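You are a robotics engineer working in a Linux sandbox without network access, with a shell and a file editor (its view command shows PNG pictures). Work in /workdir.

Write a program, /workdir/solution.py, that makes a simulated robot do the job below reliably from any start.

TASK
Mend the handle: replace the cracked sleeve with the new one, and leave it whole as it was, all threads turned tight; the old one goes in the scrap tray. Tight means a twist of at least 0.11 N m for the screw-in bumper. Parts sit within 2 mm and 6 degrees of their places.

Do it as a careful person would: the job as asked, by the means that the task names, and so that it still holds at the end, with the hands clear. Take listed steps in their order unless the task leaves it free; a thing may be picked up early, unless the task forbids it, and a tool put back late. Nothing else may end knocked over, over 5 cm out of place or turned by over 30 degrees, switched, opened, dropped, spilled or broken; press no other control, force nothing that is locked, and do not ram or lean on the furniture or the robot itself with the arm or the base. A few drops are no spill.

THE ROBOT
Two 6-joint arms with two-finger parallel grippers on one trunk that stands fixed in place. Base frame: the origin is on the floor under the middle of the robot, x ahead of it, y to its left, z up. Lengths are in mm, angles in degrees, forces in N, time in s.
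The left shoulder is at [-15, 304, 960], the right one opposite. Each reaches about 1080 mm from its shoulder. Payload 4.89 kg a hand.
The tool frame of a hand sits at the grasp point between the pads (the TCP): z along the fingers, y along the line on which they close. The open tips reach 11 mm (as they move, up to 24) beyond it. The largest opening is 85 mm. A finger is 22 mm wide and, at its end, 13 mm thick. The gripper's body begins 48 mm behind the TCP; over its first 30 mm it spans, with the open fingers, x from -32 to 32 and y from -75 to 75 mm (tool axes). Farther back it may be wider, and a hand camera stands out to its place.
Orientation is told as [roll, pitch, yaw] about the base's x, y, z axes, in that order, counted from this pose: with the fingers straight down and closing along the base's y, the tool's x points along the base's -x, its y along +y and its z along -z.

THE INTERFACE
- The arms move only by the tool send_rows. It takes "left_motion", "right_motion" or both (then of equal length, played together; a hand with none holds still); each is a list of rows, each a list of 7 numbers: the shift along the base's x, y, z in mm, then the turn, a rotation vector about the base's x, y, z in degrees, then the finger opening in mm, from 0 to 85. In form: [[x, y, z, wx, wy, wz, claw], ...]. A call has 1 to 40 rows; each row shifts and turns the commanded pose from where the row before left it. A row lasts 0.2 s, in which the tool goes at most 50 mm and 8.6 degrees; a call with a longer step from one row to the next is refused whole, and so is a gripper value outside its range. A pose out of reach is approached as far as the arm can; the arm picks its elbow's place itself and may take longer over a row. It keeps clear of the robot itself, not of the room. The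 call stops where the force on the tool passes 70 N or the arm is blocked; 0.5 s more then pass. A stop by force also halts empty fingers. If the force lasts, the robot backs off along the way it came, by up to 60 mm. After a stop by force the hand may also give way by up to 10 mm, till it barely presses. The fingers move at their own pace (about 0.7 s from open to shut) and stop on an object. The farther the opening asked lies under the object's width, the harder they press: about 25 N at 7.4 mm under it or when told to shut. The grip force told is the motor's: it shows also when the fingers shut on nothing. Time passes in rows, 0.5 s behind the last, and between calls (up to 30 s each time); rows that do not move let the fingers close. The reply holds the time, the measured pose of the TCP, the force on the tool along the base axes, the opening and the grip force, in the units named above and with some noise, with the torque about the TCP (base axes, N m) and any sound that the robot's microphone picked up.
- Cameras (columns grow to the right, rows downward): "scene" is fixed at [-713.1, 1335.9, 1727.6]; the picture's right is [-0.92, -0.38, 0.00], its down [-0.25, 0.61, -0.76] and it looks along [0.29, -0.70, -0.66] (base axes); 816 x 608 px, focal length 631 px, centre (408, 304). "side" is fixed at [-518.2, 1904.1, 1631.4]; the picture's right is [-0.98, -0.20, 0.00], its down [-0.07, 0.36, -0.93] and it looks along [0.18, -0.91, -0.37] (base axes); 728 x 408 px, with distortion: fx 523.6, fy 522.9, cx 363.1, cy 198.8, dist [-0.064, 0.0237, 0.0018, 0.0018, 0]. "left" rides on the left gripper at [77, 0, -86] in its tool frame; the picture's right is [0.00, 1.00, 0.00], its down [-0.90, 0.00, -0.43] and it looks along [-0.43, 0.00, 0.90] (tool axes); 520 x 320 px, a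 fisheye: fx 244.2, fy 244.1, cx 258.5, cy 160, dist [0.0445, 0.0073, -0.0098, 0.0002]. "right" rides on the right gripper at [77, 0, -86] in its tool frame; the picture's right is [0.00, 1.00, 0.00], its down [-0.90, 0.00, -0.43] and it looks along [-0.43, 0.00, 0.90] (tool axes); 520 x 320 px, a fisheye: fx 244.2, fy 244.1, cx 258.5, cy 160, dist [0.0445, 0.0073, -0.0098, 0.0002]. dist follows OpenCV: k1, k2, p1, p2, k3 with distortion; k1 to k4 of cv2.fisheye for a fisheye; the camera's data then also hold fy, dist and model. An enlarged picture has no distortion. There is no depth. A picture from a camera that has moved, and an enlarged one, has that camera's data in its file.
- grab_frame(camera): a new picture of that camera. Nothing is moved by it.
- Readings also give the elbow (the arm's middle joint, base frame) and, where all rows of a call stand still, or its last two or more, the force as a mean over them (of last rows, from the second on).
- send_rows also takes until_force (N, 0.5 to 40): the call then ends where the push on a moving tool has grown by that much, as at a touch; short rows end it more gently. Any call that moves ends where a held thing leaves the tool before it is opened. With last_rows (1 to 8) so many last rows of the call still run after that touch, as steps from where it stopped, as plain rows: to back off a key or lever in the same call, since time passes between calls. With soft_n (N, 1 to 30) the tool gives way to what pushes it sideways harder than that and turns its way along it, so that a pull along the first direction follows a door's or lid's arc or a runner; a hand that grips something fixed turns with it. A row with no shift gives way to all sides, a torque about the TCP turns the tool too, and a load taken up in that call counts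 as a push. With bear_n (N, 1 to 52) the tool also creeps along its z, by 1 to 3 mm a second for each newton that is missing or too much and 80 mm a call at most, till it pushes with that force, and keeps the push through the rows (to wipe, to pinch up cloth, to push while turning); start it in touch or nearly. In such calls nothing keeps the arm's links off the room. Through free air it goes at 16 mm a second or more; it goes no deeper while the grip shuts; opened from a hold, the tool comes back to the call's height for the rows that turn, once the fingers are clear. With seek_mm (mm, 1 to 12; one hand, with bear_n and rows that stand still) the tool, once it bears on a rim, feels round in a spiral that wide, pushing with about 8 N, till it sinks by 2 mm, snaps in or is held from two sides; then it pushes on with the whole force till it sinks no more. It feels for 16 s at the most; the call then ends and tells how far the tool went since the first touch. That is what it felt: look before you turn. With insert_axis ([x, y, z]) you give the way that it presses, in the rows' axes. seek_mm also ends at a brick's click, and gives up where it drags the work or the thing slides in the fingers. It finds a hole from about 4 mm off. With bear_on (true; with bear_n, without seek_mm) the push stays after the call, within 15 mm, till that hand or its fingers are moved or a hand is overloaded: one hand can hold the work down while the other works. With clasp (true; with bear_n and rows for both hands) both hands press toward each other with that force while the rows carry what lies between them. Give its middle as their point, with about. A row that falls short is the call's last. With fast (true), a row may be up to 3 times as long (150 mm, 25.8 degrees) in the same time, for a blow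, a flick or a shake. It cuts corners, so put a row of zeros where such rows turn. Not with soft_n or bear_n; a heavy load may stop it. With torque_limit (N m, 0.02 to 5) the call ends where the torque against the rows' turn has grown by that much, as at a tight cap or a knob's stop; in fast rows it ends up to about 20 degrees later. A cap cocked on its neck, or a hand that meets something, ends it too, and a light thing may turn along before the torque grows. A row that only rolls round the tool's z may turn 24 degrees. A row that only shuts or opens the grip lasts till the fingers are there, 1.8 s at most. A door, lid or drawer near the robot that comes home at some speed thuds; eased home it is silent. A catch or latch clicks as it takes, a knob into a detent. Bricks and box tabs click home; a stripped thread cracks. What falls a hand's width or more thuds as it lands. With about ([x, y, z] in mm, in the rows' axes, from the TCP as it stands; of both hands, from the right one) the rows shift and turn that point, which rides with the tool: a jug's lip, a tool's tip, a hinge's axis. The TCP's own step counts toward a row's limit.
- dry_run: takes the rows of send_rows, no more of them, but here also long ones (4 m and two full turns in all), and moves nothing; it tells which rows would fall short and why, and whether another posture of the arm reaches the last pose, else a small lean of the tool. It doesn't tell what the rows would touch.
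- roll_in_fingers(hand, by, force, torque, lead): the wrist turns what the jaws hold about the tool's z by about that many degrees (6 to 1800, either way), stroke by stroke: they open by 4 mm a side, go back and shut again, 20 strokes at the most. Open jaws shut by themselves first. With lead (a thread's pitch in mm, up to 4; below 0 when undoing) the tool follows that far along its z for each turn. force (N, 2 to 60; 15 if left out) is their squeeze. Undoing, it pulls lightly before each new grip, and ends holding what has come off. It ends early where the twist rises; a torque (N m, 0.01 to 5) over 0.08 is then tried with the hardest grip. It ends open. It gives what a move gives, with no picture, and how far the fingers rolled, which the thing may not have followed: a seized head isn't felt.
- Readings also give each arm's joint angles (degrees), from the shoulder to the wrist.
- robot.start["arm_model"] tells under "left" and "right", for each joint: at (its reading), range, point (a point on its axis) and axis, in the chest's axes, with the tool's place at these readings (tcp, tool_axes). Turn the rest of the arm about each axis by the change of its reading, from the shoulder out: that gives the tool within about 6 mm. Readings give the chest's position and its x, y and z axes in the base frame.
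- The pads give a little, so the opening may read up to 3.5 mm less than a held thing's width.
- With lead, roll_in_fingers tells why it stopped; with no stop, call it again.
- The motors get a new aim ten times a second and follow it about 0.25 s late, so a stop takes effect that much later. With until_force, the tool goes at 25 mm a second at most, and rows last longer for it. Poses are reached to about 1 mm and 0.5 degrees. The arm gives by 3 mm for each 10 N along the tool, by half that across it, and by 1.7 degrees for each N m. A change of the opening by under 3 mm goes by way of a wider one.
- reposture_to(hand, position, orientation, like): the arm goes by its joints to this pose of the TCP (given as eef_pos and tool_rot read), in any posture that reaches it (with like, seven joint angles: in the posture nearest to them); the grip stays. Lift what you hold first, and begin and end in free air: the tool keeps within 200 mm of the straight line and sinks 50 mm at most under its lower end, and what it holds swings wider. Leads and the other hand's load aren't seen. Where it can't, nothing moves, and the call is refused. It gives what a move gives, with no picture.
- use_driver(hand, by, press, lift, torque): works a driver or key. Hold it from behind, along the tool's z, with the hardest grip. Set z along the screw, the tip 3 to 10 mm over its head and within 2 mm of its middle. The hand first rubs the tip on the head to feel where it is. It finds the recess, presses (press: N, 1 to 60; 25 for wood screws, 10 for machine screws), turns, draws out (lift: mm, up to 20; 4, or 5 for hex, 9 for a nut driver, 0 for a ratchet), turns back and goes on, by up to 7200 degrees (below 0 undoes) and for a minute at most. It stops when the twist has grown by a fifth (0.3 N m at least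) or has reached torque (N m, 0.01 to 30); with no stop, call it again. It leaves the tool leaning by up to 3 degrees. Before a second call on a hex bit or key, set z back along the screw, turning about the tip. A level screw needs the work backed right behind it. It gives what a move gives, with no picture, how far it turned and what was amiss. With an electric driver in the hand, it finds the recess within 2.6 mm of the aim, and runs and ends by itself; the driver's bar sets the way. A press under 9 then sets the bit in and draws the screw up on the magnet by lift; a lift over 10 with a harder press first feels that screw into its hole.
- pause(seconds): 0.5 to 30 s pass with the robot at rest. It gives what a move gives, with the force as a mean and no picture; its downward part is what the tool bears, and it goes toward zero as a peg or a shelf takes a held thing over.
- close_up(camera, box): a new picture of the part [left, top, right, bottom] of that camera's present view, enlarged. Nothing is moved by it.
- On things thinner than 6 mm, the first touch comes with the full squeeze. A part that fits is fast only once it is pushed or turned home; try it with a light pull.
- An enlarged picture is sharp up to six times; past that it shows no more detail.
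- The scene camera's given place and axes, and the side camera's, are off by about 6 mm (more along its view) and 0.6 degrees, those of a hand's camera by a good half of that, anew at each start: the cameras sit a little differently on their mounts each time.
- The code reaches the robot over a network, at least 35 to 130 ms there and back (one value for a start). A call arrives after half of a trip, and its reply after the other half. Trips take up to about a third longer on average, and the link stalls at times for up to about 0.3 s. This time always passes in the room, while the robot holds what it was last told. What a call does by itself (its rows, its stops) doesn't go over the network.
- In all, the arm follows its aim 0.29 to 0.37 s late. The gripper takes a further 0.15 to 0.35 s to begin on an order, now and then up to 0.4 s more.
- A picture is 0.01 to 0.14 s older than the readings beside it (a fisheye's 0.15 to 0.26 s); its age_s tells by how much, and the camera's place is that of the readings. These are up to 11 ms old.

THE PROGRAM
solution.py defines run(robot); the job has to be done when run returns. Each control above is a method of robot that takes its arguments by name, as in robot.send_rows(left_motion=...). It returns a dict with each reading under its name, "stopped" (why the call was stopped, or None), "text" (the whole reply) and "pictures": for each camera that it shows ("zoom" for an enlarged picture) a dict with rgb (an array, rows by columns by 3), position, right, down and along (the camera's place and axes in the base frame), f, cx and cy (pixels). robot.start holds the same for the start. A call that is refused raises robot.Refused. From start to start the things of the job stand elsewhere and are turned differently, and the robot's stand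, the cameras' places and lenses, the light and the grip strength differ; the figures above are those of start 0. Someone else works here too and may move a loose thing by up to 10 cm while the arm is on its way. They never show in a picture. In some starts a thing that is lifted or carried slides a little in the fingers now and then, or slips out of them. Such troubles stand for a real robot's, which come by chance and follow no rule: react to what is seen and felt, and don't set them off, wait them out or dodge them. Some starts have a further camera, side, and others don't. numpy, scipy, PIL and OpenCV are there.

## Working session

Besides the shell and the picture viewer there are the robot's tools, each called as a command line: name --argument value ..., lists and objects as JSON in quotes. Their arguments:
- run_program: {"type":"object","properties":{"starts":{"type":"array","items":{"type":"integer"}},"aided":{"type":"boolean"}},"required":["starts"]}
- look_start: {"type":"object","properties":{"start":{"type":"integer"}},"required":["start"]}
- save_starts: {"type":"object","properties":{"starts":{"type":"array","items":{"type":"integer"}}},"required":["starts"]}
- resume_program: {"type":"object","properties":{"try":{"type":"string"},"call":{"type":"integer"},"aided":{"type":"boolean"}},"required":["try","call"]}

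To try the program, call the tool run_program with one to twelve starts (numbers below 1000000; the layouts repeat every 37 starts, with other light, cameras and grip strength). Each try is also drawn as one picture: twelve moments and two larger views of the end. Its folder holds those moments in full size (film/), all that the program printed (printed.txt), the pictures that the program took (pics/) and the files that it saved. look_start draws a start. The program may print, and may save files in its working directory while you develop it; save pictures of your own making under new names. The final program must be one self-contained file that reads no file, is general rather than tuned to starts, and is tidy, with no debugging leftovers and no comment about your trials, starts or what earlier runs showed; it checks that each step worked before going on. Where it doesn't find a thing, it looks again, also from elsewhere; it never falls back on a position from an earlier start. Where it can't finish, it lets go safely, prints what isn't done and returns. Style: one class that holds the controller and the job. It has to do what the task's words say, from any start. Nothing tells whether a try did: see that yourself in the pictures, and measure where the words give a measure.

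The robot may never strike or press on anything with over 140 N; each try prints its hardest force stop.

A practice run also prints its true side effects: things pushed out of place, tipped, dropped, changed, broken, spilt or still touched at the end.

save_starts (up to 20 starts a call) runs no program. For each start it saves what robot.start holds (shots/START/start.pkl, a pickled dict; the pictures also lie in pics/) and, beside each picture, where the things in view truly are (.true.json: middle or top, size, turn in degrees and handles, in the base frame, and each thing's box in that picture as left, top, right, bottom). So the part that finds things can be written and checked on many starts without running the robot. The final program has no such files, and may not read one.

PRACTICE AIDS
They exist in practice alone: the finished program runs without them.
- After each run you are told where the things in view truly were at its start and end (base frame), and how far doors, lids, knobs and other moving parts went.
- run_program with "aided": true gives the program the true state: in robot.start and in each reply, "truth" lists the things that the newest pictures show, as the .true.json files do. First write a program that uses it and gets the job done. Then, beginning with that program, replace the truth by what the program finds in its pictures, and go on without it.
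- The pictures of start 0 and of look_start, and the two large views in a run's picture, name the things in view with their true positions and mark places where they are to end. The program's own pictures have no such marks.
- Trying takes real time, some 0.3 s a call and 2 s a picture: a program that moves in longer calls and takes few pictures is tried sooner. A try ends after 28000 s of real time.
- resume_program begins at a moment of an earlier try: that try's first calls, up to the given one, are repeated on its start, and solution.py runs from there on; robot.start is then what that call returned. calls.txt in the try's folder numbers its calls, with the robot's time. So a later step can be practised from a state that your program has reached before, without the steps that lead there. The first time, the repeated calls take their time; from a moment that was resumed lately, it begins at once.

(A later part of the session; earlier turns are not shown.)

```bash
cd /workdir && cat src/a_head.py src/b_geo.py src/c_motion.py
```

```text
"""Replaces the cracked sleeve of a clamped handle.

Lengths are in mm, angles in degrees. A thing's pose is [x, y, z, heading, lean], a hand's is
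[x, y, z, yaw, tilt]. A shape is a list of solids: boxes (colour, low corner, high corner) and
tubes (colour, low end, high end, radius, bore). A pile is a tuple of part names, lowest first.
"""
import contextlib
import itertools
from types import SimpleNamespace

import numpy as np
from scipy.ndimage import map_coordinates, maximum_filter, uniform_filter
from scipy.optimize import least_squares
from scipy.sparse.csgraph import dijkstra
from scipy.spatial.distance import cdist
from scipy.spatial.transform import Rotation

UP = np.array([0.0, 0.0, 1.0])
FINGERS_DOWN = np.diag([-1.0, 1.0, -1.0])
X, Y, Z, HEADING, LEAN = np.eye(5)
TILTS = np.arange(-60, 61, 5)
BARRED = 1000

STACK = ("black", "red", "cap", "bumper")
MENDED = ("new", *STACK)
PILES = [("old",), ("new",)] + [STACK[first:last] for first in range(4) for last in range(first + 1, 5)]
NAME = {"old": "cracked sleeve", "new": "new sleeve", "black": "stitch ring", "red": "trim ring",
        "cap": "butt cap", "bumper": "bumper"}
COLOUR = {"old": "brown", "new": "purple", "black": "stitch", "red": "red", "cap": "cream", "bumper": "black"}
LENGTH = {"old": 64, "new": 64, "black": 6, "red": 4, "cap": 25, "bumper": 14}
SCREW, THREAD, PITCH, STITCHES = 36, 9.5, 1.5, 16

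# The bench's frame has its origin on the mat under the handle, x toward the leaflet and y to the left.
BENCH_HEIGHT = 740.0
SEAT, CAP_SEAT, TENON_TOP, HEAD_SEAT = 46, 120, 139, 145
BENCH = [("blue", (-222, -242, -1), (155, 120, 0)), ("green", (-222, 135, -1), (155, 480, 0)),
         ("wood", (-235, -338, -20), (175, 135, -1))]
BACKDROP = [("cream", (175, -338, -1), (900, 480, 0))]
OTHER_WORK = [("any", (-167, 153, 0), (-93, 487, 90)), ("any", (-12, 258, 0), (67, 382, 90))]
CLAMP = [("wood", (-30, -56, 0), (30, 56, 30)), ("any", (-37, -50, 8), (-30, 50, 22))]
TRAY = [("yellow", (-49, -59, 0), (49, 59, 4)),
        ("yellow", (-50, -60, 0), (-47, 60, 28)), ("yellow", (47, -60, 0), (50, 60, 28)),
        ("yellow", (-50, -60, 0), (50, -57, 28)), ("yellow", (-50, 57, 0), (50, 60, 28))]
VIEWPOINTS = [(-90, -60, 0), (40, -120, 60), (-60, 60, -90), (-120, -160, 150), (60, 60, -150)]  # x, y, yaw

# A tone is (log R/G, log B/G, log brightness). The palette has means and spreads relative to the blue mat.
MAT_TONE = np.array([-0.44, 0.31, 4.45])
PALETTE = [("blue", (0.00, 0.00, -0.03), (0.05, 0.04, 0.26)),
           ("blue", (0.01, 0.07, -1.10), (0.06, 0.06, 0.35)),
           ("green", (-0.11, -0.64, 0.03), (0.18, 0.04, 0.17)),
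           ("wood", (0.62, -0.61, 0.41), (0.03, 0.04, 0.17)),
           ("wood", (0.67, -0.71, 0.12), (0.03, 0.04, 0.26)),
           ("wood", (0.46, -0.75, -0.52), (0.12, 0.11, 0.21)),
           ("yellow", (0.59, -1.01, 0.20), (0.03, 0.12, 0.26)),
           ("yellow", (0.67, -1.30, -0.26), (0.05, 0.15, 0.31)),
           ("purple", (0.88, -0.12, -0.37), (0.10, 0.11, 0.43)),
           ("purple", (1.05, 0.07, -0.39), (0.07, 0.07, 0.23)),
           ("purple", (0.89, 0.17, -1.01), (0.29, 0.06, 0.37)),
           ("brown", (0.70, -0.53, -0.42), (0.04, 0.06, 0.42)),
           ("brown", (0.78, -0.68, -0.52), (0.03, 0.07, 0.24)),
           ("brown", (0.83, -0.93, -0.84), (0.04, 0.14, 0.36)),
           ("cream", (0.48, -0.41, 0.46), (0.03, 0.04, 0.31)),
           ("cream", (0.38, -0.26, -0.22), (0.05, 0.03, 0.18)),
           ("cream", (0.52, -0.50, -0.34), (0.03, 0.05, 0.27)),
           ("black", (0.46, -0.35, -0.59), (0.04, 0.04, 0.27)),
           ("black", (0.48, -0.32, -1.37), (0.05, 0.07, 0.37)),
           ("red", (1.02, -0.37, 0.05), (0.18, 0.04, 0.33)),
           ("red", (1.39, -0.25, -0.72), (0.28, 0.09, 0.32)),
           ("stitch", (0.25, -0.11, -0.25), (0.06, 0.06, 0.35))]
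COLOURS = ["blue", "green", "wood", "yellow", "purple", "brown", "cream", "black", "red", "stitch", "any"]
ANY = COLOURS.index("any")


class HandleMender:
    class Mishap(Exception):
        """A step went wrong; the job goes on after a new look."""

    class Stuck(Exception):
        """The job can't go on."""

    def __init__(self, robot):
        self.robot = robot
        self.state = robot.start
        self.hand = None
        self.gap = 85
        self.camera_error = np.zeros(6)
        self.things = {}
        self.cluttered = []
        self.load = None
        self.bench = None
        self.measured = False
        self.mishaps = 0
        self.seated = None
        self.fitted, self.undone, self.tight = ("old", *STACK), 0.0, False

    # ---- shapes
    @staticmethod
    def frame(heading, lean=0.0):
        angles = np.stack(np.broadcast_arrays(-np.asarray(lean, float), np.asarray(heading, float)), -1)
        return Rotation.from_euler("yz", angles, degrees=True).as_matrix()

    def local(self, points, pose):
        return (np.asarray(points, float) - pose[:3]) @ self.frame(*pose[3:])

    def on_bench(self, points):
        return np.asarray(points, float) @ self.frame(*self.bench[3:]).T + self.bench[:3]

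    def note(self, key, shape, pose):
        self.things[key] = SimpleNamespace(shape=shape, pose=np.array(pose, float))

    @staticmethod
    def part_shape(name, low):
        high, colour = low + LENGTH[name], COLOUR[name]
        if name == "cap":
            return [(colour, low, high - 2, 15.5, 9.5), (colour, high - 6, high, 14.7, 5.7)]
        if name == "bumper":
            return [(colour, low, high - 2.5, 12.4, 0), (colour, low, high, 11.5, 0), ("any", low - SCREW, low, 4, 0)]
        return [(colour, low, high, 15.5, 9.5)]

    @staticmethod
    def length(pile):
        """The length of a pile's body; a bumper counts only where it is alone."""
        return sum(LENGTH[name] for name in pile if name != "bumper") or LENGTH["bumper"]

    def pile_shape(self, pile, standing=False):
        """A pile about the middle of its body. Where it stands, the screw's tip props the bumper up."""
        shape = []
        low = foot = -self.length(pile) / 2
        for name in pile:
            shape += self.part_shape(name, max(low, foot + SCREW) if standing and name == "bumper" else low)
            low += LENGTH[name]
        return shape

    def handle_shape(self, parts, undone=0.0):
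        shape, low = [("any", 30, SEAT, 15.5, 0), ("wood", SEAT, TENON_TOP - 1, 9, 4.5)], SEAT
        for name in parts:
            low = {"cap": CAP_SEAT, "bumper": HEAD_SEAT + undone}.get(name, low)
            shape += self.part_shape(name, low)
            low += LENGTH[name]
        return shape

    def rest_height(self, pile, lean):
        """How high the middle of a pile is over what it rests on."""
        cos, sin = np.cos(np.radians(lean)), abs(np.sin(np.radians(lean)))
        return max(max(-low * cos, -high * cos) + radius * sin
                   for _, low, high, radius, _ in self.pile_shape(pile, cos > 0.9))

    def in_tray(self, point):
        return "tray" in self.things and np.all(np.abs(self.local(point, self.things["tray"].pose)[:2]) < (47, 57))

    def floor_under(self, point):
        on_clamp = np.all(np.abs(self.local(point, self.bench)[:2]) < (30, 56))
        return BENCH_HEIGHT + (30 if on_clamp else 4 if self.in_tray(point) else 0)

    # ---- the arm and the room round it
    def attitude(self, yaw, tilt):
        return self.frame(yaw, tilt) @ FINGERS_DOWN

    @staticmethod
    def tip_reach(gap):
        return 23.6 - 57 + np.sqrt(57 ** 2 - (gap / 2 - 6.2) ** 2)

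    def tool(self, hand=None, state=None):
        hand, state = hand or self.hand, state or self.state
        turn = Rotation.from_euler("xyz", state[hand + "_tool_rot"], degrees=True)
        return np.array(state[hand + "_eef_pos"], float), turn.as_matrix() @ FINGERS_DOWN

    def arm_base(self, hand):
        return np.add(self.robot.start["chest position"], self.robot.start["arm_model"][hand]["point"][0])

    def arm_balls(self, hand, tcp, axes):
        """For N tool poses: centres and radii of balls round the links, and the slack to the arm's limits."""
        side = 1.0 if hand == "right" else -1.0
        base, along = self.arm_base(hand), axes[:, :, 2]
        wrist = tcp - 242 * along
        flat = (wrist - base)[:, :2]
        span = np.maximum(np.linalg.norm(flat, axis=1), 135)
        heading = np.arctan2(flat[:, 1], flat[:, 0]) - side * np.arcsin(134 / span)
        out = np.stack([np.cos(heading), np.sin(heading), 0 * heading], 1)
        across = side * np.cross(UP, out)
        link = side * np.cross(along, across)
        bend = np.linalg.norm(link, axis=1)
        link /= np.maximum(bend, 1e-6)[:, None]
        knuckle = wrist - 100 * link
        forearm_end = knuckle - 134 * across
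        chord = forearm_end - base
        length = np.linalg.norm(chord, axis=1)
        rise = np.arctan2(chord[:, 2], np.sum(chord * out, 1))
        rise += np.arccos(np.clip((425 ** 2 + length ** 2 - 392 ** 2) / (850 * length), -1, 1))
        elbow = base + 425 * (np.cos(rise)[:, None] * out + np.sin(rise)[:, None] * UP)
        roll = np.degrees(np.arctan2(-np.sum(axes[:, :, 1] * link, 1), -np.sum(axes[:, :, 0] * link, 1)))
        slack = np.min([800 - length, length - 200, 200 * (bend - 0.5), 3 * (168 - np.abs(roll))], 0)
        links = [(base + 138 * across, elbow + 138 * across, [58] * 6),
                 (elbow + 27 * across, elbow + 140 * across, [60] * 3),
                 (elbow + 7 * across, forearm_end + 7 * across, [64, 63, 58, 52, 46, 44, 46, 54, 64, 66, 66, 64]),
                 (forearm_end - 13 * across, knuckle, [48] * 4),
                 (knuckle - 20 * link, wrist + 10 * link, [48] * 4),
                 (wrist - 25 * along, tcp - 115 * along, [44] * 5)]
        centres = np.concatenate([np.linspace(a, b, len(radii), axis=1) for a, b, radii in links], 1)
        return centres, np.concatenate([radii for _, _, radii in links]), slack

    def hand_balls(self, gap):
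        """Rows of centre (in the tool's frame) and radius that cover fingers, body and camera."""
        tip, half = self.tip_reach(gap), gap / 2
        balls = [(x, s * (half + 6.5), tip - 6.5 - z, 6.5) for s in (-1, 1) for x in (-5.5, 5.5) for z in (0, 11, 22)]
        balls += [(x, s * (half + y), tip - z, 12) for s in (-1, 1) for x in (-7, 7) for y, z in ((14, 42), (24, 50))]
        balls += [(x, s * y, -66, 17) for s in (-1, 1) for x in (-16, 16) for y in (10, 35, 58)]
        balls += [(0, -22, -95, 40), (0, 22, -95, 40), (84, -10, -99, 22), (84, 10, -99, 22), (55, 0, -115, 24)]
        return np.array(balls)

    @staticmethod
    def box_distance(points, low, high):
        over = np.maximum(np.subtract(low, points), points - np.array(high))
        return np.linalg.norm(np.maximum(over, 0), axis=-1) + np.minimum(over.max(-1), 0)

    def room_distance(self, points):
        """Distance from rack post, rack, leaflets and wall, less a berth for each."""
        q = self.local(points, self.bench)
        return np.min([self.box_distance(q, (-425, -900, -900), (-325, -220, 2000)) - 10,
                       self.box_distance(q, (-2000, -900, -900), (-325, -295, 2000)) - 12,
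                       np.maximum((175 - q[..., 0]) * 0.866 + q[..., 2] * 0.5, q[..., 2] - 268) - 3,
                       380 - q[..., 0]], 0)

    def thing_distance(self, points, skip=()):
        """Distance from the things on the bench, the tray's floor aside."""
        gaps = np.full(points.shape[:-1], 200.0)
        near = points[..., 2] < BENCH_HEIGHT + 280
        for key, thing in self.things.items():
            if key not in skip:
                q = self.local(points[near], thing.pose)
                section = np.c_[np.hypot(q[:, 0], q[:, 1]), q[:, 2]]
                for _, low, high, *radii in thing.shape[key == "tray":]:
                    box = (section, (-99, low), (radii[0], high)) if radii else (q, low, high)
                    gaps[near] = np.minimum(gaps[near], self.box_distance(*box))
        return gaps

    def clearance(self, poses, gap, skip=()):
        """Free room round arm, hand and load at N poses; below 0 won't do."""
        poses = np.atleast_2d(poses)
        axes = self.attitude(poses[:, 3], poses[:, 4])
        arm, arm_radii, slack = self.arm_balls(self.hand, poses[:, :3], axes)
        hand = self.hand_balls(gap)
        if self.load:
            ends = self.rest_height(self.load.pile, 0) - 10, self.rest_height(self.load.pile, 180) - 10
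            axis = FINGERS_DOWN @ self.frame(0, self.load.lean)[:, 2]
            hand = np.vstack([hand, np.c_[self.load.offset + np.outer(np.linspace(-ends[0], ends[1], 4), axis), [16] * 4]])
        balls = np.concatenate([arm, poses[:, None, :3] + np.einsum("nij,kj->nki", axes, hand[:, :3])], 1)
        radii = np.r_[arm_radii, hand[:, 3]]
        idle = cdist(balls.reshape(-1, 3), self.idle_balls[:, :3]) - self.idle_balls[:, 3]
        over_mat = np.where(radii > 16, balls[..., 2] - BENCH_HEIGHT, 200)  # fingers and load may go down to it
        free = np.min([self.room_distance(balls), self.thing_distance(balls, skip) - 3, over_mat,
                       idle.min(1).reshape(len(poses), -1) - 20], 0)
        return np.minimum((free - radii).min(1), 4 * slack)

    def around(self, point, offset=(0, 0, 0), tilts=TILTS):
        """Hand poses, tilt by tilt, that bring an offset in the tool's frame to a point."""
        yaw, tilt = (grid.ravel() for grid in np.meshgrid(self.ahead + np.arange(-165, 166, 15), tilts))
        return np.c_[point - self.attitude(yaw, tilt) @ np.asarray(offset, float), yaw, tilt]

    def costs(self, poses, gap, skip=(), rises=(0,), yaw=0.0, tilt=0.0):
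        """Low for poses near a yaw (from ahead) and tilt that have room, also when raised; BARRED without room."""
        free = np.min([self.clearance(poses + rise * Z, gap, skip) for rise in rises], 0)
        turned = np.abs(poses[:, 4] - tilt) + 0.03 * np.abs(poses[:, 3] - self.ahead - yaw)
        return turned + 2 * np.maximum(14 - free, 0) + BARRED * (free < 0)

    def best(self, poses, *arguments, **wishes):
        costs = self.costs(poses, *arguments, **wishes)
        if costs.min() >= BARRED:
            raise self.Mishap("there is no room for the hand")
        return poses[np.argmin(costs)]

    def route(self, start, goal):
        """The corners of a short way for the hand, with as much room to spare as can be had."""
        spots = [start[:2], goal[:2], *self.on_bench([(-340, 30, 0), (-90, 25, 0), (-20, 100, 0)])[:, :2]]
        heights = [start[2], goal[2], *(BENCH_HEIGHT + np.array([110, 170, 230, 290]))]
        turns = [start[3:], goal[3:], (start[3], 0), (goal[3], 0)]
        stations = [[*spot, height, *turn] for spot in spots for height in heights for turn in turns]
        nodes = np.vstack([start, goal, np.unique(np.round(stations), axis=0)])
        room = self.clearance(nodes, self.gap)
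        legs = {}

        def passable(poses, free, margin):
            ramps = room[:2] + 0.15 * cdist(poses[:, :3], nodes[:2, :3])
            return free > np.minimum(ramps.min(1), margin) - 2

        for margin in (17, 10, 4, min(2, *room[:2])):
            usable = passable(nodes, room, margin)
            lengths = (cdist(nodes, nodes) + 15) * np.outer(usable, usable)
            while (previous := dijkstra(lengths, indices=1, return_predecessors=True)[1])[0] >= 0:
                way = [0]
                while way[-1] != 1:
                    way.append(previous[way[-1]])
                for a, b in zip(way, way[1:]):
                    if (a, b) not in legs:
                        path = self.sample(nodes[[a, b]], 12)
                        legs[a, b] = path, self.clearance(path, self.gap)
                    if not passable(*legs[a, b], margin).all():
                        lengths[a, b] = lengths[b, a] = 0
                        break
                else:
                    return nodes[way[1:]]
        raise self.Mishap("there is no free way for the arm")

    @staticmethod
    def sample(corners, step):
        path = [corners[0]]
        for a, b in zip(corners, corners[1:]):
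            count = int(np.ceil(max(np.linalg.norm(b[:3] - a[:3]) / step, np.hypot(*(b[3:] - a[3:])) / 7.5)))
            path += list(np.linspace(a, b, count + 1)[1:])

    def choose_arm(self):
        self.hand, idle = sorted(("left", "right"), key=lambda h: np.linalg.norm(self.arm_base(h) - self.bench[:3]))
        tcp, axes = self.tool(idle)
        arm, arm_radii, _ = self.arm_balls(idle, tcp[None], axes[None])
        hand = self.hand_balls(85)[::3]
        self.idle_balls = np.vstack([np.c_[arm[0], arm_radii], np.c_[tcp + hand[:, :3] @ axes.T, hand[:, 3] + 10]])
        reach = self.bench[:3] - self.arm_base(self.hand)
        self.ahead = np.degrees(np.arctan2(reach[1], reach[0])) - (11 if self.hand == "right" else -11)
        self.aim, self.aim_axes = self.tool()

    # ---- motion
    def reading(self, name):
        return self.state[f"{self.hand}_{name}"]

    def wrapped(self, yaw):
        return self.ahead + (yaw - self.ahead + 180) % 360 - 180

    def pose(self):
        """The pose that the hand was last sent to."""
        closing, along = self.aim_axes[:, 1], self.aim_axes[:, 2]
        yaw = np.degrees(np.arctan2(-closing[0], closing[1]))
        tilt = np.degrees(np.arctan2(along @ np.cross(closing, UP), -along[2]))
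        return np.array([*self.aim, self.wrapped(yaw), tilt])

    def send(self, steps, rest=2, **options):
        """Run steps [shift, turn] and rest; True if the touch or twist asked for ended them."""
        rows = [[*map(float, step), float(self.gap)] for step in [*steps, *np.zeros((rest, 6))]]
        self.state = self.robot.send_rows(**{self.hand + "_motion": rows}, **options)
        stopped = self.state["stopped"]
        if stopped or "bear_n" in options:
            self.aim, self.aim_axes = self.tool()
        else:
            for step in steps:
                self.aim = self.aim + step[:3]
                self.aim_axes = Rotation.from_rotvec(step[3:], degrees=True).as_matrix() @ self.aim_axes
            if np.linalg.norm(self.reading("contact_force")) < 3:
                self.aim = self.aim + 0.3 * (self.tool()[0] - self.aim)
        if stopped and (not options or "left the tool" in stopped or "blocked" in stopped):
            raise self.Mishap(stopped)
        return bool(stopped)

    def follow(self, corners, step=35, **options):
        path = self.sample(np.vstack([self.pose(), corners]), step)
        path = path[1:] if len(path) > 1 else path
        axes = np.concatenate([self.aim_axes[None], self.attitude(path[:, 3], path[:, 4])])
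        turns = Rotation.from_matrix(axes[1:] @ axes[:-1].transpose(0, 2, 1)).as_rotvec(degrees=True)
        steps = np.c_[np.diff(np.vstack([self.aim, path[:, :3]]), axis=0), turns]
        return any(self.send(steps[first:first + 38], **options) for first in range(0, len(steps), 38))

    def travel(self, goal):
        self.follow(self.route(self.pose(), goal))
        if np.linalg.norm(self.tool()[0] - goal[:3]) > 8:
            raise self.Mishap("the hand fell short of its goal")

    def feel(self, goal, force):
        """Go slowly to a pose; True if the hand met this force on the way."""
        return self.follow(goal, 3, until_force=force)

    def settle(self, goal, side=1.5, height=1.2):
        """Go to a pose close by, again and again till the hand reads near enough."""
        for _ in range(8):
            miss = self.tool()[0] - goal[:3]
            if np.hypot(*miss[:2]) < side and abs(miss[2]) < height:
                break
            self.follow(goal, 10)

    def spin(self, by, rise=0.0, **options):
        count = int(abs(by) // 23.5) + 1
        return self.send(np.tile([0, 0, rise / count, 0, 0, by / count], (count, 1)), 1, **options)

    def set_gap(self, gap):
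        self.gap = gap
        self.send([])

    def open_wide(self):
        if self.gap < 85:
            self.set_gap(85)

    @staticmethod
    def width(pile):
        return 26 if pile == ("bumper",) else 31

    def holds(self, pile):
        return -3 < self.reading("finger_gap") - self.width(pile) < 2.5 and self.reading("grip_force") > 8

    def grip(self, pile):
        self.set_gap(self.width(pile) - 9)
        for _ in range(3):
            if self.holds(pile):
                return
            self.send([])
        raise self.Mishap(f"the fingers didn't close on the {NAME[pile[0]]}")
```

```bash
cd /workdir && cat src/d_sight.py src/e_find.py
```

```text
    # ---- pictures
    @staticmethod
    def tone(rgb):
        logs = np.log(np.asarray(rgb, np.float32) + 6)
        return np.stack([logs[..., 0] - logs[..., 1], logs[..., 2] - logs[..., 1], logs.mean(-1)], -1)

    def gripper_shape(self, gap):
        tip, half = self.tip_reach(gap), gap / 2
        boxes = [((-13, half, -16), (13, half + 16, tip + 1)), ((-22, half, -45), (22, half + 60, 2))]
        boxes += [((x0, -y1, z0), (x1, -y0, z1)) for (x0, y0, z0), (x1, y1, z1) in boxes]
        return [("any", *box) for box in [*boxes, ((-36, -110, -84), (36, 110, -42))]]

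    def view(self, picture, hand=None):
        """A picture made ready for measuring: its camera, its mat colour, and the gripper that is in its way."""
        tones, mat = self.tone(picture["rgb"][::3, ::3]).reshape(-1, 3), MAT_TONE
        for radius in (0.17, 0.1):
            near = np.linalg.norm(tones[:, :2] - mat[:2], axis=1) < radius
            mat = np.median(tones[near], 0) if near.sum() > 100 else mat
        view = SimpleNamespace(picture=picture, mat=mat, tool_axes=np.zeros((3, 3)), blocks=[])
        if hand:
            tcp, view.tool_axes = self.tool(hand)
            view.blocks.append((self.gripper_shape(self.state[hand + "_finger_gap"]), tcp, view.tool_axes))
        return self.mounted(view, self.camera_error)

    @staticmethod
    def mounted(view, error):
        """Give a view its camera's place and axes, put right by a shift and turn in the tool's frame."""
        picture = view.picture
        view.origin = picture["position"] + view.tool_axes @ error[:3]
        view.axes = Rotation.from_rotvec(view.tool_axes @ error[3:], degrees=True).as_matrix() @ np.transpose(
            [picture["right"], picture["down"], picture["along"]])
        return view

    def wide_view(self, camera):
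        picture = self.robot.grab_frame(camera=camera)["pictures"][camera]
        return self.view(picture, camera if camera in ("left", "right") else None)

    def close_view(self, point, radius):
        """An enlarged view of a ball through the hand's camera."""
        first = self.view(self.robot.start["pictures"][self.hand])
        (tcp, axes), (first_tcp, first_axes) = self.tool(), self.tool(state=self.robot.start)
        point = first_tcp + first_axes @ ((point - tcp) @ axes)
        height, width = first.picture["rgb"].shape[:2]
        size = int(min(2.1 * radius * first.picture["f"] / np.linalg.norm(point - first.origin), height))
        corner = np.clip(np.subtract(self.project(first, point), size / 2), 0, (width - size, height - size))
        left, top = map(int, corner)
        reply = self.robot.close_up(camera=self.hand, box=[left, top, left + size, top + size])
        return self.view(reply["pictures"]["zoom"], self.hand)

    @staticmethod
    def project(view, points):
        picture = view.picture
        x, y, z = np.moveaxis((points - view.origin) @ view.axes, -1, 0)
        k = picture.get("dist")
        if picture.get("model") == "fisheye":
            radius = np.hypot(x, y) + 1e-9
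            angle = np.arctan2(radius, z)
            scale = np.where(angle < 1.02, angle * np.polyval([*k[::-1], 1], angle ** 2), 9) / radius
        else:
            scale = 1 / np.maximum(z, 1e-6)
            if k is not None:
                square = np.minimum((x * x + y * y) * scale ** 2, 1)
                scale = scale * (1 + k[0] * square + k[1] * square ** 2)
        return picture["cx"] + picture["f"] * x * scale, picture["cy"] + picture.get("fy", picture["f"]) * y * scale

    def tones_at(self, view, points):
        """The tones, relative to the mat's, that a picture shows at N points; NaN beyond its edge."""
        rgb, (column, row) = view.picture["rgb"], self.project(view, points)
        shown = [map_coordinates(rgb[..., c], [row, column], float, order=1, cval=np.nan) for c in range(3)]
        return self.tone(np.transpose(shown)) - view.mat

    def beliefs(self, view, points):
        """For N points: how likely the picture shows each of COLOURS there; NaN beyond its edge."""
        kinds, means, spreads = zip(*PALETTE)
        likely = (1 + np.sum(((self.tones_at(view, points)[:, None] - means) / spreads) ** 2, 2) / 8) ** -5.5
        counts = [[kind == colour or colour == "stitch" and kind in ("black", "cream") for colour in COLOURS]
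                  for kind in kinds]
        return likely @ counts / (likely.sum(1, keepdims=True) + 3e-4)

    def ring_credit(self, view, shape, pose):
        """Rings are too thin to tell by their area: this credits those of a shape that show their red or stitches."""
        axes, credit = self.frame(*pose[3:]), 0
        x, y, _ = (view.origin - pose[:3]) @ axes
        turn = np.radians(np.linspace(-40, 40, 36))
        arc = 15.5 * np.c_[np.cos(turn + np.arctan2(y, x)), np.sin(turn + np.arctan2(y, x)), 0 * turn]
        for colour, low, high, *_ in shape:
            if colour in ("red", "stitch"):
                lines = [pose[:3] + (arc + z * UP) @ axes.T for z in (low + high) / 2 + np.linspace(-2, 2, 5)]
                if colour == "red":
                    shown = any(np.median(self.beliefs(view, line)[:, COLOURS.index("red")]) > 0.5 for line in lines)
                else:
                    bright = np.array([self.tones_at(view, line)[:, 2] for line in lines])
                    ripple = 2 * np.abs((bright - bright.mean(1, keepdims=True)) @ np.exp(1j * STITCHES * turn)) / len(turn)
                    shown = np.any(ripple > 0.35)
                credit += 150 if shown else -600
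        return credit

    @staticmethod
    def cast(shape, places, axes, origin, rays):
        """Range and colour at which N rays meet a shape in each of K poses."""
        start = np.einsum("ki,kij->jk", origin - places, axes)[..., None].astype(np.float32)
        way = np.moveaxis(rays @ axes + 1e-7, -1, 0).astype(np.float32)
        flat = way[0] ** 2 + way[1] ** 2
        nearest = -(start[0] * way[0] + start[1] * way[1]) / flat
        miss = (start[0] * way[1] - start[1] * way[0]) ** 2 / flat

        def slab(k, low, high):
            a, b = (low - start[k]) / way[k], (high - start[k]) / way[k]
            return np.minimum(a, b), np.maximum(a, b)

        def barrel(radius):
            half = np.where(miss < radius ** 2, np.sqrt(np.abs(radius ** 2 - miss) / flat), -1)
            return nearest - half, nearest + half

        ranges, colours = np.full(flat.shape, np.inf, np.float32), np.full(flat.shape, -1)
        for colour, low, high, *radii in shape:
            spans = [slab(2, low, high), barrel(radii[0])] if radii else [slab(k, low[k], high[k]) for k in range(3)]
            enter, leave = np.max([s[0] for s in spans], 0), np.min([s[1] for s in spans], 0)
            if radii and radii[1]:
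                first, last = barrel(radii[1])
                enter = np.where((first < enter) & (enter < last), last, enter)
            hit = (enter < leave) & (enter > 0) & (enter < ranges)
            ranges[hit], colours[hit] = enter[hit], COLOURS.index(colour)
        return ranges, colours

    def rays_to(self, view, points, skip=()):
        """Rays to N points, each with the range of the first known thing on it, and a vote for each of COLOURS:
        from 1 to -1 as the picture shows that colour or the known thing's."""
        rays = (points - view.origin) / np.linalg.norm(points - view.origin, axis=1, keepdims=True)
        known = [(thing.shape + (BENCH + BACKDROP) * (key == "fixtures"), thing.pose[:3], self.frame(*thing.pose[3:]))
                 for key, thing in self.things.items() if key not in skip]
        limit, behind = np.full(len(rays), np.inf), np.full(len(rays), ANY)
        for shape, place, axes in view.blocks + known:
            (ranges,), (colours,) = self.cast(shape, place[None], axes[None], view.origin, rays)
            limit, behind = np.minimum(limit, ranges), np.where(ranges < limit, colours, behind)
        beliefs = self.beliefs(view, points)
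        against = np.take_along_axis(beliefs, behind[:, None], 1)
        beliefs[:, ANY] = 0.5
        votes = beliefs - np.where(behind[:, None] == ANY, 1 - beliefs, against)
        return SimpleNamespace(origin=view.origin, rays=rays, limit=limit, votes=np.nan_to_num(votes))

    def bundle(self, view, centre, radius, count, skip=()):
        """Evenly spread rays through a ball."""
        index = np.arange(count) + 0.5
        across = np.linalg.svd([centre - view.origin])[2][1:]
        disc = radius * np.sqrt(index / count)[:, None] * np.c_[np.cos(2.39996 * index), np.sin(2.39996 * index)]
        bundle = self.rays_to(view, centre + disc @ across, skip)
        bundle.view, bundle.share = view, np.pi * radius ** 2 / count
        return bundle

    def seeds(self, views, colour, grid, size, count):
        """The middles of the likeliest patches of a colour, this many cells wide, on a grid of points."""
        points, total, weight = grid.reshape(-1, 3), 0, 0.5
        for view in views:
            seen = self.rays_to(view, points)
            votes = seen.votes[:, COLOURS.index(colour)]
            telling = (votes != 0) & (seen.limit > np.linalg.norm(points - view.origin, axis=1))
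            total, weight = total + telling * np.maximum(votes, 0), weight + telling
        score = uniform_filter((total / weight).reshape(grid.shape[:2]), size, mode="constant")
        score = np.where(score == maximum_filter(score, size + 2), score, 0).ravel()
        return [points[k] for k in np.argsort(-score)[:count] if score[k] > 0.04]

    def match(self, shape, poses, bundles):
        """For K poses: the shape's area that agrees with the pictures less that which doesn't, and all in view."""
        poses = np.atleast_2d(poses)
        axes, gain, area = self.frame(poses[:, 3], poses[:, 4]), 0, 1e-6
        for bundle in bundles:
            ranges, colours = self.cast(shape, poses[:, :3], axes, bundle.origin, bundle.rays)
            votes = bundle.votes[np.arange(len(bundle.rays)), colours] * (ranges < bundle.limit)
            gain = gain + bundle.share * votes.sum(1)
            area = area + bundle.share * np.count_nonzero(votes, axis=1)
        return gain, area

    def fit(self, shape, starts, steps, bundles, halvings=3):
        """Climb from the best of some poses by ever smaller steps; gives pose, gain, area and quality (up to 1)."""
        moves = sorted(itertools.product((0, -1, 1), repeat=len(steps)), key=np.count_nonzero) @ np.array(steps)
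        starts = np.atleast_2d(starts)
        gains = [self.match(shape, some, bundles)[0] for some in np.array_split(starts, len(starts) // 40 + 1)]
        pose = starts[np.argmax(np.concatenate(gains))]
        for _ in range(20):
            gain, area = self.match(shape, pose + moves, bundles)
            best = np.argmax(gain)
            pose = pose + moves[best]
            if best == 0:
                moves, halvings = moves / 2, halvings - 1
                if halvings < 0:
                    break
        return SimpleNamespace(pose=pose, gain=gain[best], area=area[best], quality=gain[best] / area[best])

    # ---- finding things
    @staticmethod
    def grid(xs, ys, z):
        return np.stack(np.broadcast_arrays(xs[:, None], ys, float(z)), -1)

    def fit_bench(self, views, starts, step):
        middle = np.mean(starts, 0)[:3]
        bundles = [self.bundle(view, middle, 450, 6000, skip=self.things) for view in views]
        shape = BENCH + OTHER_WORK + CLAMP + self.handle_shape(self.fitted)
        return self.fit(shape, starts, [step * X, step * Y, step / 5 * HEADING], bundles)

    def note_handle(self):
        self.note("fixtures", CLAMP + OTHER_WORK, self.bench)
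        self.note("handle", self.handle_shape(self.fitted, self.undone), self.bench)

    def find_bench(self):
        """Find the blue mat roughly, from afar; the hands turn on the spot where their cameras must help."""
        cameras = self.robot.start["pictures"]
        views = [self.view(cameras[name], name if name in ("left", "right") else None) for name in cameras]
        grid = self.grid(np.arange(-200, 1300, 20), np.arange(-1200, 1200, 20), BENCH_HEIGHT)
        for turn in (0, 90, -180):
            if turn:
                rows = [[0, 0, 0, 0, 0, turn / 12, self.gap]] * 12 + [[0] * 6 + [self.gap]] * 2
                self.state = self.robot.send_rows(left_motion=rows, right_motion=rows)
                views += [self.wide_view(name) for name in cameras]
            for seed in self.seeds(views, "blue", grid, 15, 3):
                starts = [[*(seed + self.frame(heading) @ (33 + x, 61 + y, 0)), heading, 0]
                          for heading in range(-180, 180, 15) for x in (-50, 0, 50) for y in (-50, 0, 50)]
                found = self.fit_bench(views, starts, 24)
                if found.quality > 0.1:
                    self.bench = found.pose
                    return self.note_handle()
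        raise self.Stuck("the mat with the handle is not to be seen")

    def overview(self, x, y, yaw, height=270):
        """A wide view from high over a point of the bench."""
        self.open_wide()
        poses = [self.around(self.on_bench([x * share, y * share, height]), tilts=[0, 10, 20]) for share in (1, 0.6, 0)]
        poses = np.vstack(poses)
        costs = self.costs(poses, self.gap, yaw=yaw) + 0.15 * np.linalg.norm(poses[:, :3] - poses[0, :3], axis=1)
        self.travel(poses[np.argmin(costs)])
        return self.wide_view(self.hand)

    def look_at(self, point, radius, away=90, yaw=0, tilt=20):
        """An enlarged view of a ball, from a pose in which the fingers point at it."""
        self.travel(self.best(self.around(point, (0, 0, away), range(0, 31, 10)), self.gap, yaw=yaw, tilt=tilt))
        return self.close_view(point, radius)

    def measure_handle(self):
        """Find the handle's axis from several sides, and with it how the camera really sits on the hand."""
        found = self.fit_bench([self.overview(-60, -30, 0)], [self.bench], 12)
        if found.quality < 0.4:
            raise self.Mishap("the mat isn't where it seemed to be")
        self.bench = found.pose
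        self.note_handle()
        mark, shape = 125 * UP, self.handle_shape(self.fitted)
        views = [self.look_at(self.bench[:3] + mark, 62, away, yaw, tilt)
                 for away, yaw, tilt in ((70, 0, 30), (110, 90, 0), (110, -90, 0), (62, -150, 0))]
        for step in (4, 1):
            fits = [self.fit(shape, self.bench, [step * X, step * Y],
                             [self.bundle(view, self.bench[:3] + mark, 58, 12000, ["handle"])]) for view in views]
            pixels = [self.project(view, fit.pose[:3] + mark) for view, fit in zip(views, fits)]

            def misses(guess):
                point = np.r_[guess[:2], BENCH_HEIGHT] + mark
                seen = [self.project(self.mounted(view, guess[2:]), point) for view in views]
                return np.r_[np.subtract(seen, pixels).ravel() / 2, guess[2:] / (2.5, 2.5, 3, 0.25, 0.25, 0.25)]

            solution = least_squares(misses, np.r_[self.bench[:2], self.camera_error])
            self.bench[:2], self.camera_error = solution.x[:2], solution.x[2:]
            misses(solution.x)
        self.note_handle()
        self.robot.say('calib',np.array([f.quality for f in fits]),self.camera_error,solution.fun[:8]*2)
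        self.measured = True

    def piles(self):
        return [key for key in self.things if isinstance(key, tuple)]

    def pile_with(self, name):
        return next((pile for pile in self.piles() if name in pile), None)

    def unseen(self):
        """The parts whose place isn't known, those that would lie on top first."""
        return [name for name in ("new", "old", "cap", "red", "black", "bumper")
                if name not in self.fitted and not self.pile_with(name)]

    def new_side(self):
        """A yaw to look from, another after each mishap."""
        return (0, 50, -50, 100, -100)[self.mishaps % 5]

    def inspect_handle(self):
        """See which parts are on the handle, and how far the bumper stands off its seat."""
        self.open_wide()
        middle = self.bench[:3] + 116 * UP
        view = self.look_at(middle, 72, 84, self.new_side())
        bundles = [self.bundle(view, middle, 70, 16000, skip=["handle"])]

        def gain(parts, undone, pose=self.bench):
            shape = self.handle_shape(parts, undone)
            return self.match(shape, pose, bundles)[0][0] + self.ring_credit(view, shape, pose)

        choices = [(parts, undone) for count in range(6) for parts in itertools.combinations(LENGTH, count)
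                   for undone in (0, 5, 10, 20, 30)[:5 if "bumper" in parts else 1] if parts[:2] != ("old", "new")]
        parts, undone = max(choices, key=lambda choice: gain(*choice))
        found = self.fit(self.handle_shape(parts, undone), self.bench, [0.5 * X, 0.5 * Y], bundles, 1)
        if "bumper" in parts:
            undone = max(undone + np.arange(-5, 5.1, 0.25), key=lambda lift: gain(parts, lift, found.pose))
            self.seated = undone if self.seated is None else self.seated
            undone -= self.seated
        elif "cap" in parts and not self.pile_with("bumper") and self.bumper_askew():
            parts, undone = (*parts, "bumper"), 30
        self.robot.say('inspect',parts,undone,found.quality,(found.pose-self.bench)[:2])
        self.fitted, self.undone = parts, undone
        self.note_handle()
        for pile in self.piles():
            if not set(pile).isdisjoint(parts):
                del self.things[pile]

    def bumper_askew(self):
        """Whether the bumper stands on the tenon's top, beside its hole."""
        head = self.bench[:3] + (TENON_TOP + SCREW + 5) * UP
        bundles = [self.bundle(self.look_at(head, 45, 80, self.new_side()), head, 43, 4000)]
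        poses = [[*head[:2], BENCH_HEIGHT + TENON_TOP, heading, lean] for heading in range(0, 360, 30) for lean in (8, 18)]
        gain, area = self.match(self.part_shape("bumper", SCREW)[:2], np.array(poses), bundles)
        self.robot.say('askew',np.max(gain/area),area[np.argmax(gain/area)])
        return np.any((gain > 0.5 * area) & (area > 200))

    def fit_tray(self, view, near, headings):
        bundles = [self.bundle(view, near[:3], 125, 4000, skip=["tray"])]
        starts = [[*near[:2], BENCH_HEIGHT, heading, 0] for heading in headings]
        return self.fit(TRAY, starts, [8 * X, 8 * Y, 8 * HEADING], bundles)

    def check_tray(self):
        """With the load over the tray: make sure that the tray is still there."""
        view, tray, (tcp, axes) = self.wide_view(self.hand), self.things["tray"].pose, self.tool()
        yaw, tilt = self.pose()[3:]
        view.blocks.append((self.pile_shape(self.load.pile), tcp + axes @ self.load.offset, self.frame(yaw, tilt + self.load.lean)))
        found = self.fit_tray(view, tray, [tray[3]])
        self.robot.say('tray check',found.quality,found.area,(found.pose-tray)[[0,1,3]])
        if np.linalg.norm(found.pose[:2] - tray[:2]) > 15 or found.quality < 0.2:
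            del self.things["tray"]
            raise self.Mishap("the tray isn't where it was")

    def check_spot(self, spot):
        """With the load over a spot of the mat: make sure that nothing lies there."""
        view, (tcp, axes) = self.close_view(spot, 45), self.tool()
        hidden = [("any", -self.length(self.load.pile) / 2 - 5, 50, 21, 0)]
        view.blocks.append((hidden, tcp + axes @ self.load.offset, self.frame(*self.pose()[3:] + (0, self.load.lean))))
        gain, area = self.match([("any", 0, 5, 34, 0)], np.r_[spot[:2], BENCH_HEIGHT, 0, 0], [self.bundle(view, spot, 43, 3000)])
        self.robot.say('spot',gain+area/2,area)
        if gain + area / 2 > 100:
            self.cluttered.append(spot)
            raise self.Mishap("something lies where the load was to go")

    def check_pile(self, pile):
        """With the hand over a pile: measure its place anew; gives how far that is from the known one."""
        thing = self.things[pile]
        bundles = [self.bundle(self.close_view(thing.pose[:3], 52), thing.pose[:3], 50, 10000, [pile])]
        found = self.fit(thing.shape, thing.pose, [2 * X, 2 * Y, 4 * HEADING][:2 + (thing.pose[4] == 90)], bundles)
        self.robot.say('hover',pile,found.quality,found.area,(found.pose-thing.pose)[[0,1,3]],self.pose()[3:])
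        if found.quality < 0.3:
            del self.things[pile]
            raise self.Mishap(f"the {NAME[pile[0]]} isn't where it was")
        thing.pose, shift = found.pose, found.pose - thing.pose
        return shift

    def resting_fits(self, pile, near, bundles):
        """The best fit for each way in which a pile can stand or lie near a point."""
        lopsided = "cap" in pile or "bumper" in pile
        for lean in [0] * (pile != ("bumper",)) + [90, 180][:1 + lopsided] * (len(pile) == 1 or pile[0] == "cap"):
            shape, lying = self.pile_shape(pile, lean == 0), lean == 90
            spots = [near[:3] + (x, y, 0) for x in (-10, 0, 10) for y in (-10, 0, 10)]
            starts = [[*spot[:2], self.floor_under(spot) + self.rest_height(pile, lean), heading, lean]
                      for spot in spots for heading in range(0, 180 * (1 + lopsided) if lying else 1, 30)]
            found = self.fit(shape, starts, [4 * X, 4 * Y, 12 * HEADING][:2 + lying], bundles)
            found.pile, found.shape = pile, shape
            yield found

    def examine(self, name, guess):
        """Look at what may be a part from two sides, and note it with all that is piled with it; gives the views."""
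        point, views = guess.pose[:3], []
        self.note("candidate", guess.shape, guess.pose)
        with contextlib.suppress(self.Mishap):
            for turn in (-50, 50):
                views.append(self.look_at(point, 62, yaw=self.new_side() + turn))
        del self.things["candidate"]
        if views:
            bundles = [self.bundle(view, point, 60, 5000) for view in views]
            piles = [pile for pile in PILES if name in pile and set(pile) <= set(self.unseen())]
            fits = [found for pile in piles for found in self.resting_fits(pile, guess.pose, bundles)]
            found = max(fits, key=lambda found: found.gain)
            self.robot.say('examine',name,found.pile,self.local(found.pose[:3],self.bench),found.pose[3:],found.quality,found.area,sorted([(int(f.gain),len(f.pile),int(f.pose[4])) for f in fits])[-3:])
            if found.quality > 0.5 and found.area > 200 and np.linalg.norm(found.pose[:3] - point) < 28:
                self.note(found.pile, found.shape, found.pose)
        return views

    def verify_things(self, view):
        """Forget the tray or a loose part if a view shows that it has gone from its place."""
        for key in [key for key in ("tray", *self.piles()) if key in self.things]:
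            thing = self.things[key]
            bundles = [self.bundle(view, thing.pose[:3], 90, 4000, skip=[key])]
            found = self.fit(thing.shape, thing.pose, [2 * X, 2 * Y], bundles, 1)
            self.robot.say('verify',key,found.quality,found.area,(found.pose-thing.pose)[:2])
            if found.area > 300 and found.quality < 0.25 or np.linalg.norm(found.pose - thing.pose) > 10:
                del self.things[key]

    def find_tray(self, view, grid):
        for seed in self.seeds([view], "yellow", grid, 25, 1):
            found = self.fit_tray(view, seed, range(0, 180, 15))
            self.robot.say('tray',self.local(found.pose[:3],self.bench),found.pose[3],found.quality,found.area)
            if found.quality > 0.2:
                x, y, _ = self.local(found.pose[:3], self.bench)
                found = self.fit_tray(self.overview(x, y, self.new_side(), 210), found.pose, range(0, 180, 15))
                self.robot.say('tray2',self.local(found.pose[:3],self.bench),found.pose[3],found.quality,found.area)
                if found.quality > 0.3 and found.area > 5000:
                    self.note("tray", TRAY, found.pose)

    def find_part(self, name, views, grid):
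        """Examine the places where some views may show a part; the new views are added to them."""
        for seed in self.seeds(views, COLOUR[name], grid, 7, 4):
            if name in self.unseen():
                bundles = [self.bundle(view, seed, 60, 2000) for view in views]
                guess = max(self.resting_fits((name,), seed, bundles), key=lambda found: found.gain)
                self.robot.say('guess',name,self.local(guess.pose[:3],self.bench),guess.pose[3:],guess.quality,guess.area)
                if guess.quality > 0.3 and guess.area > 100:
                    views += self.examine(name, guess)

    def take_stock(self):
        """Check that tray and loose parts are where they were, and look for those that aren't."""
        self.cluttered = []
        grid = self.on_bench(self.grid(np.arange(-228, 173, 4), np.arange(-325, 260, 4), 8))
        for viewpoint in VIEWPOINTS:
            views = [self.overview(*viewpoint)]
            self.verify_things(views[0])
            if "tray" not in self.things:
                self.find_tray(views[0], grid)
            for name in self.unseen():
                self.find_part(name, views, grid)
            if "tray" in self.things and not self.unseen():
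                return
        missing = [NAME[name] for name in self.unseen()] + ["scrap tray"]
        for pile in self.piles():
            if pile[0] in STACK:
                del self.things[pile]
        raise self.Mishap(f"the {missing[0]} is not to be seen")
```

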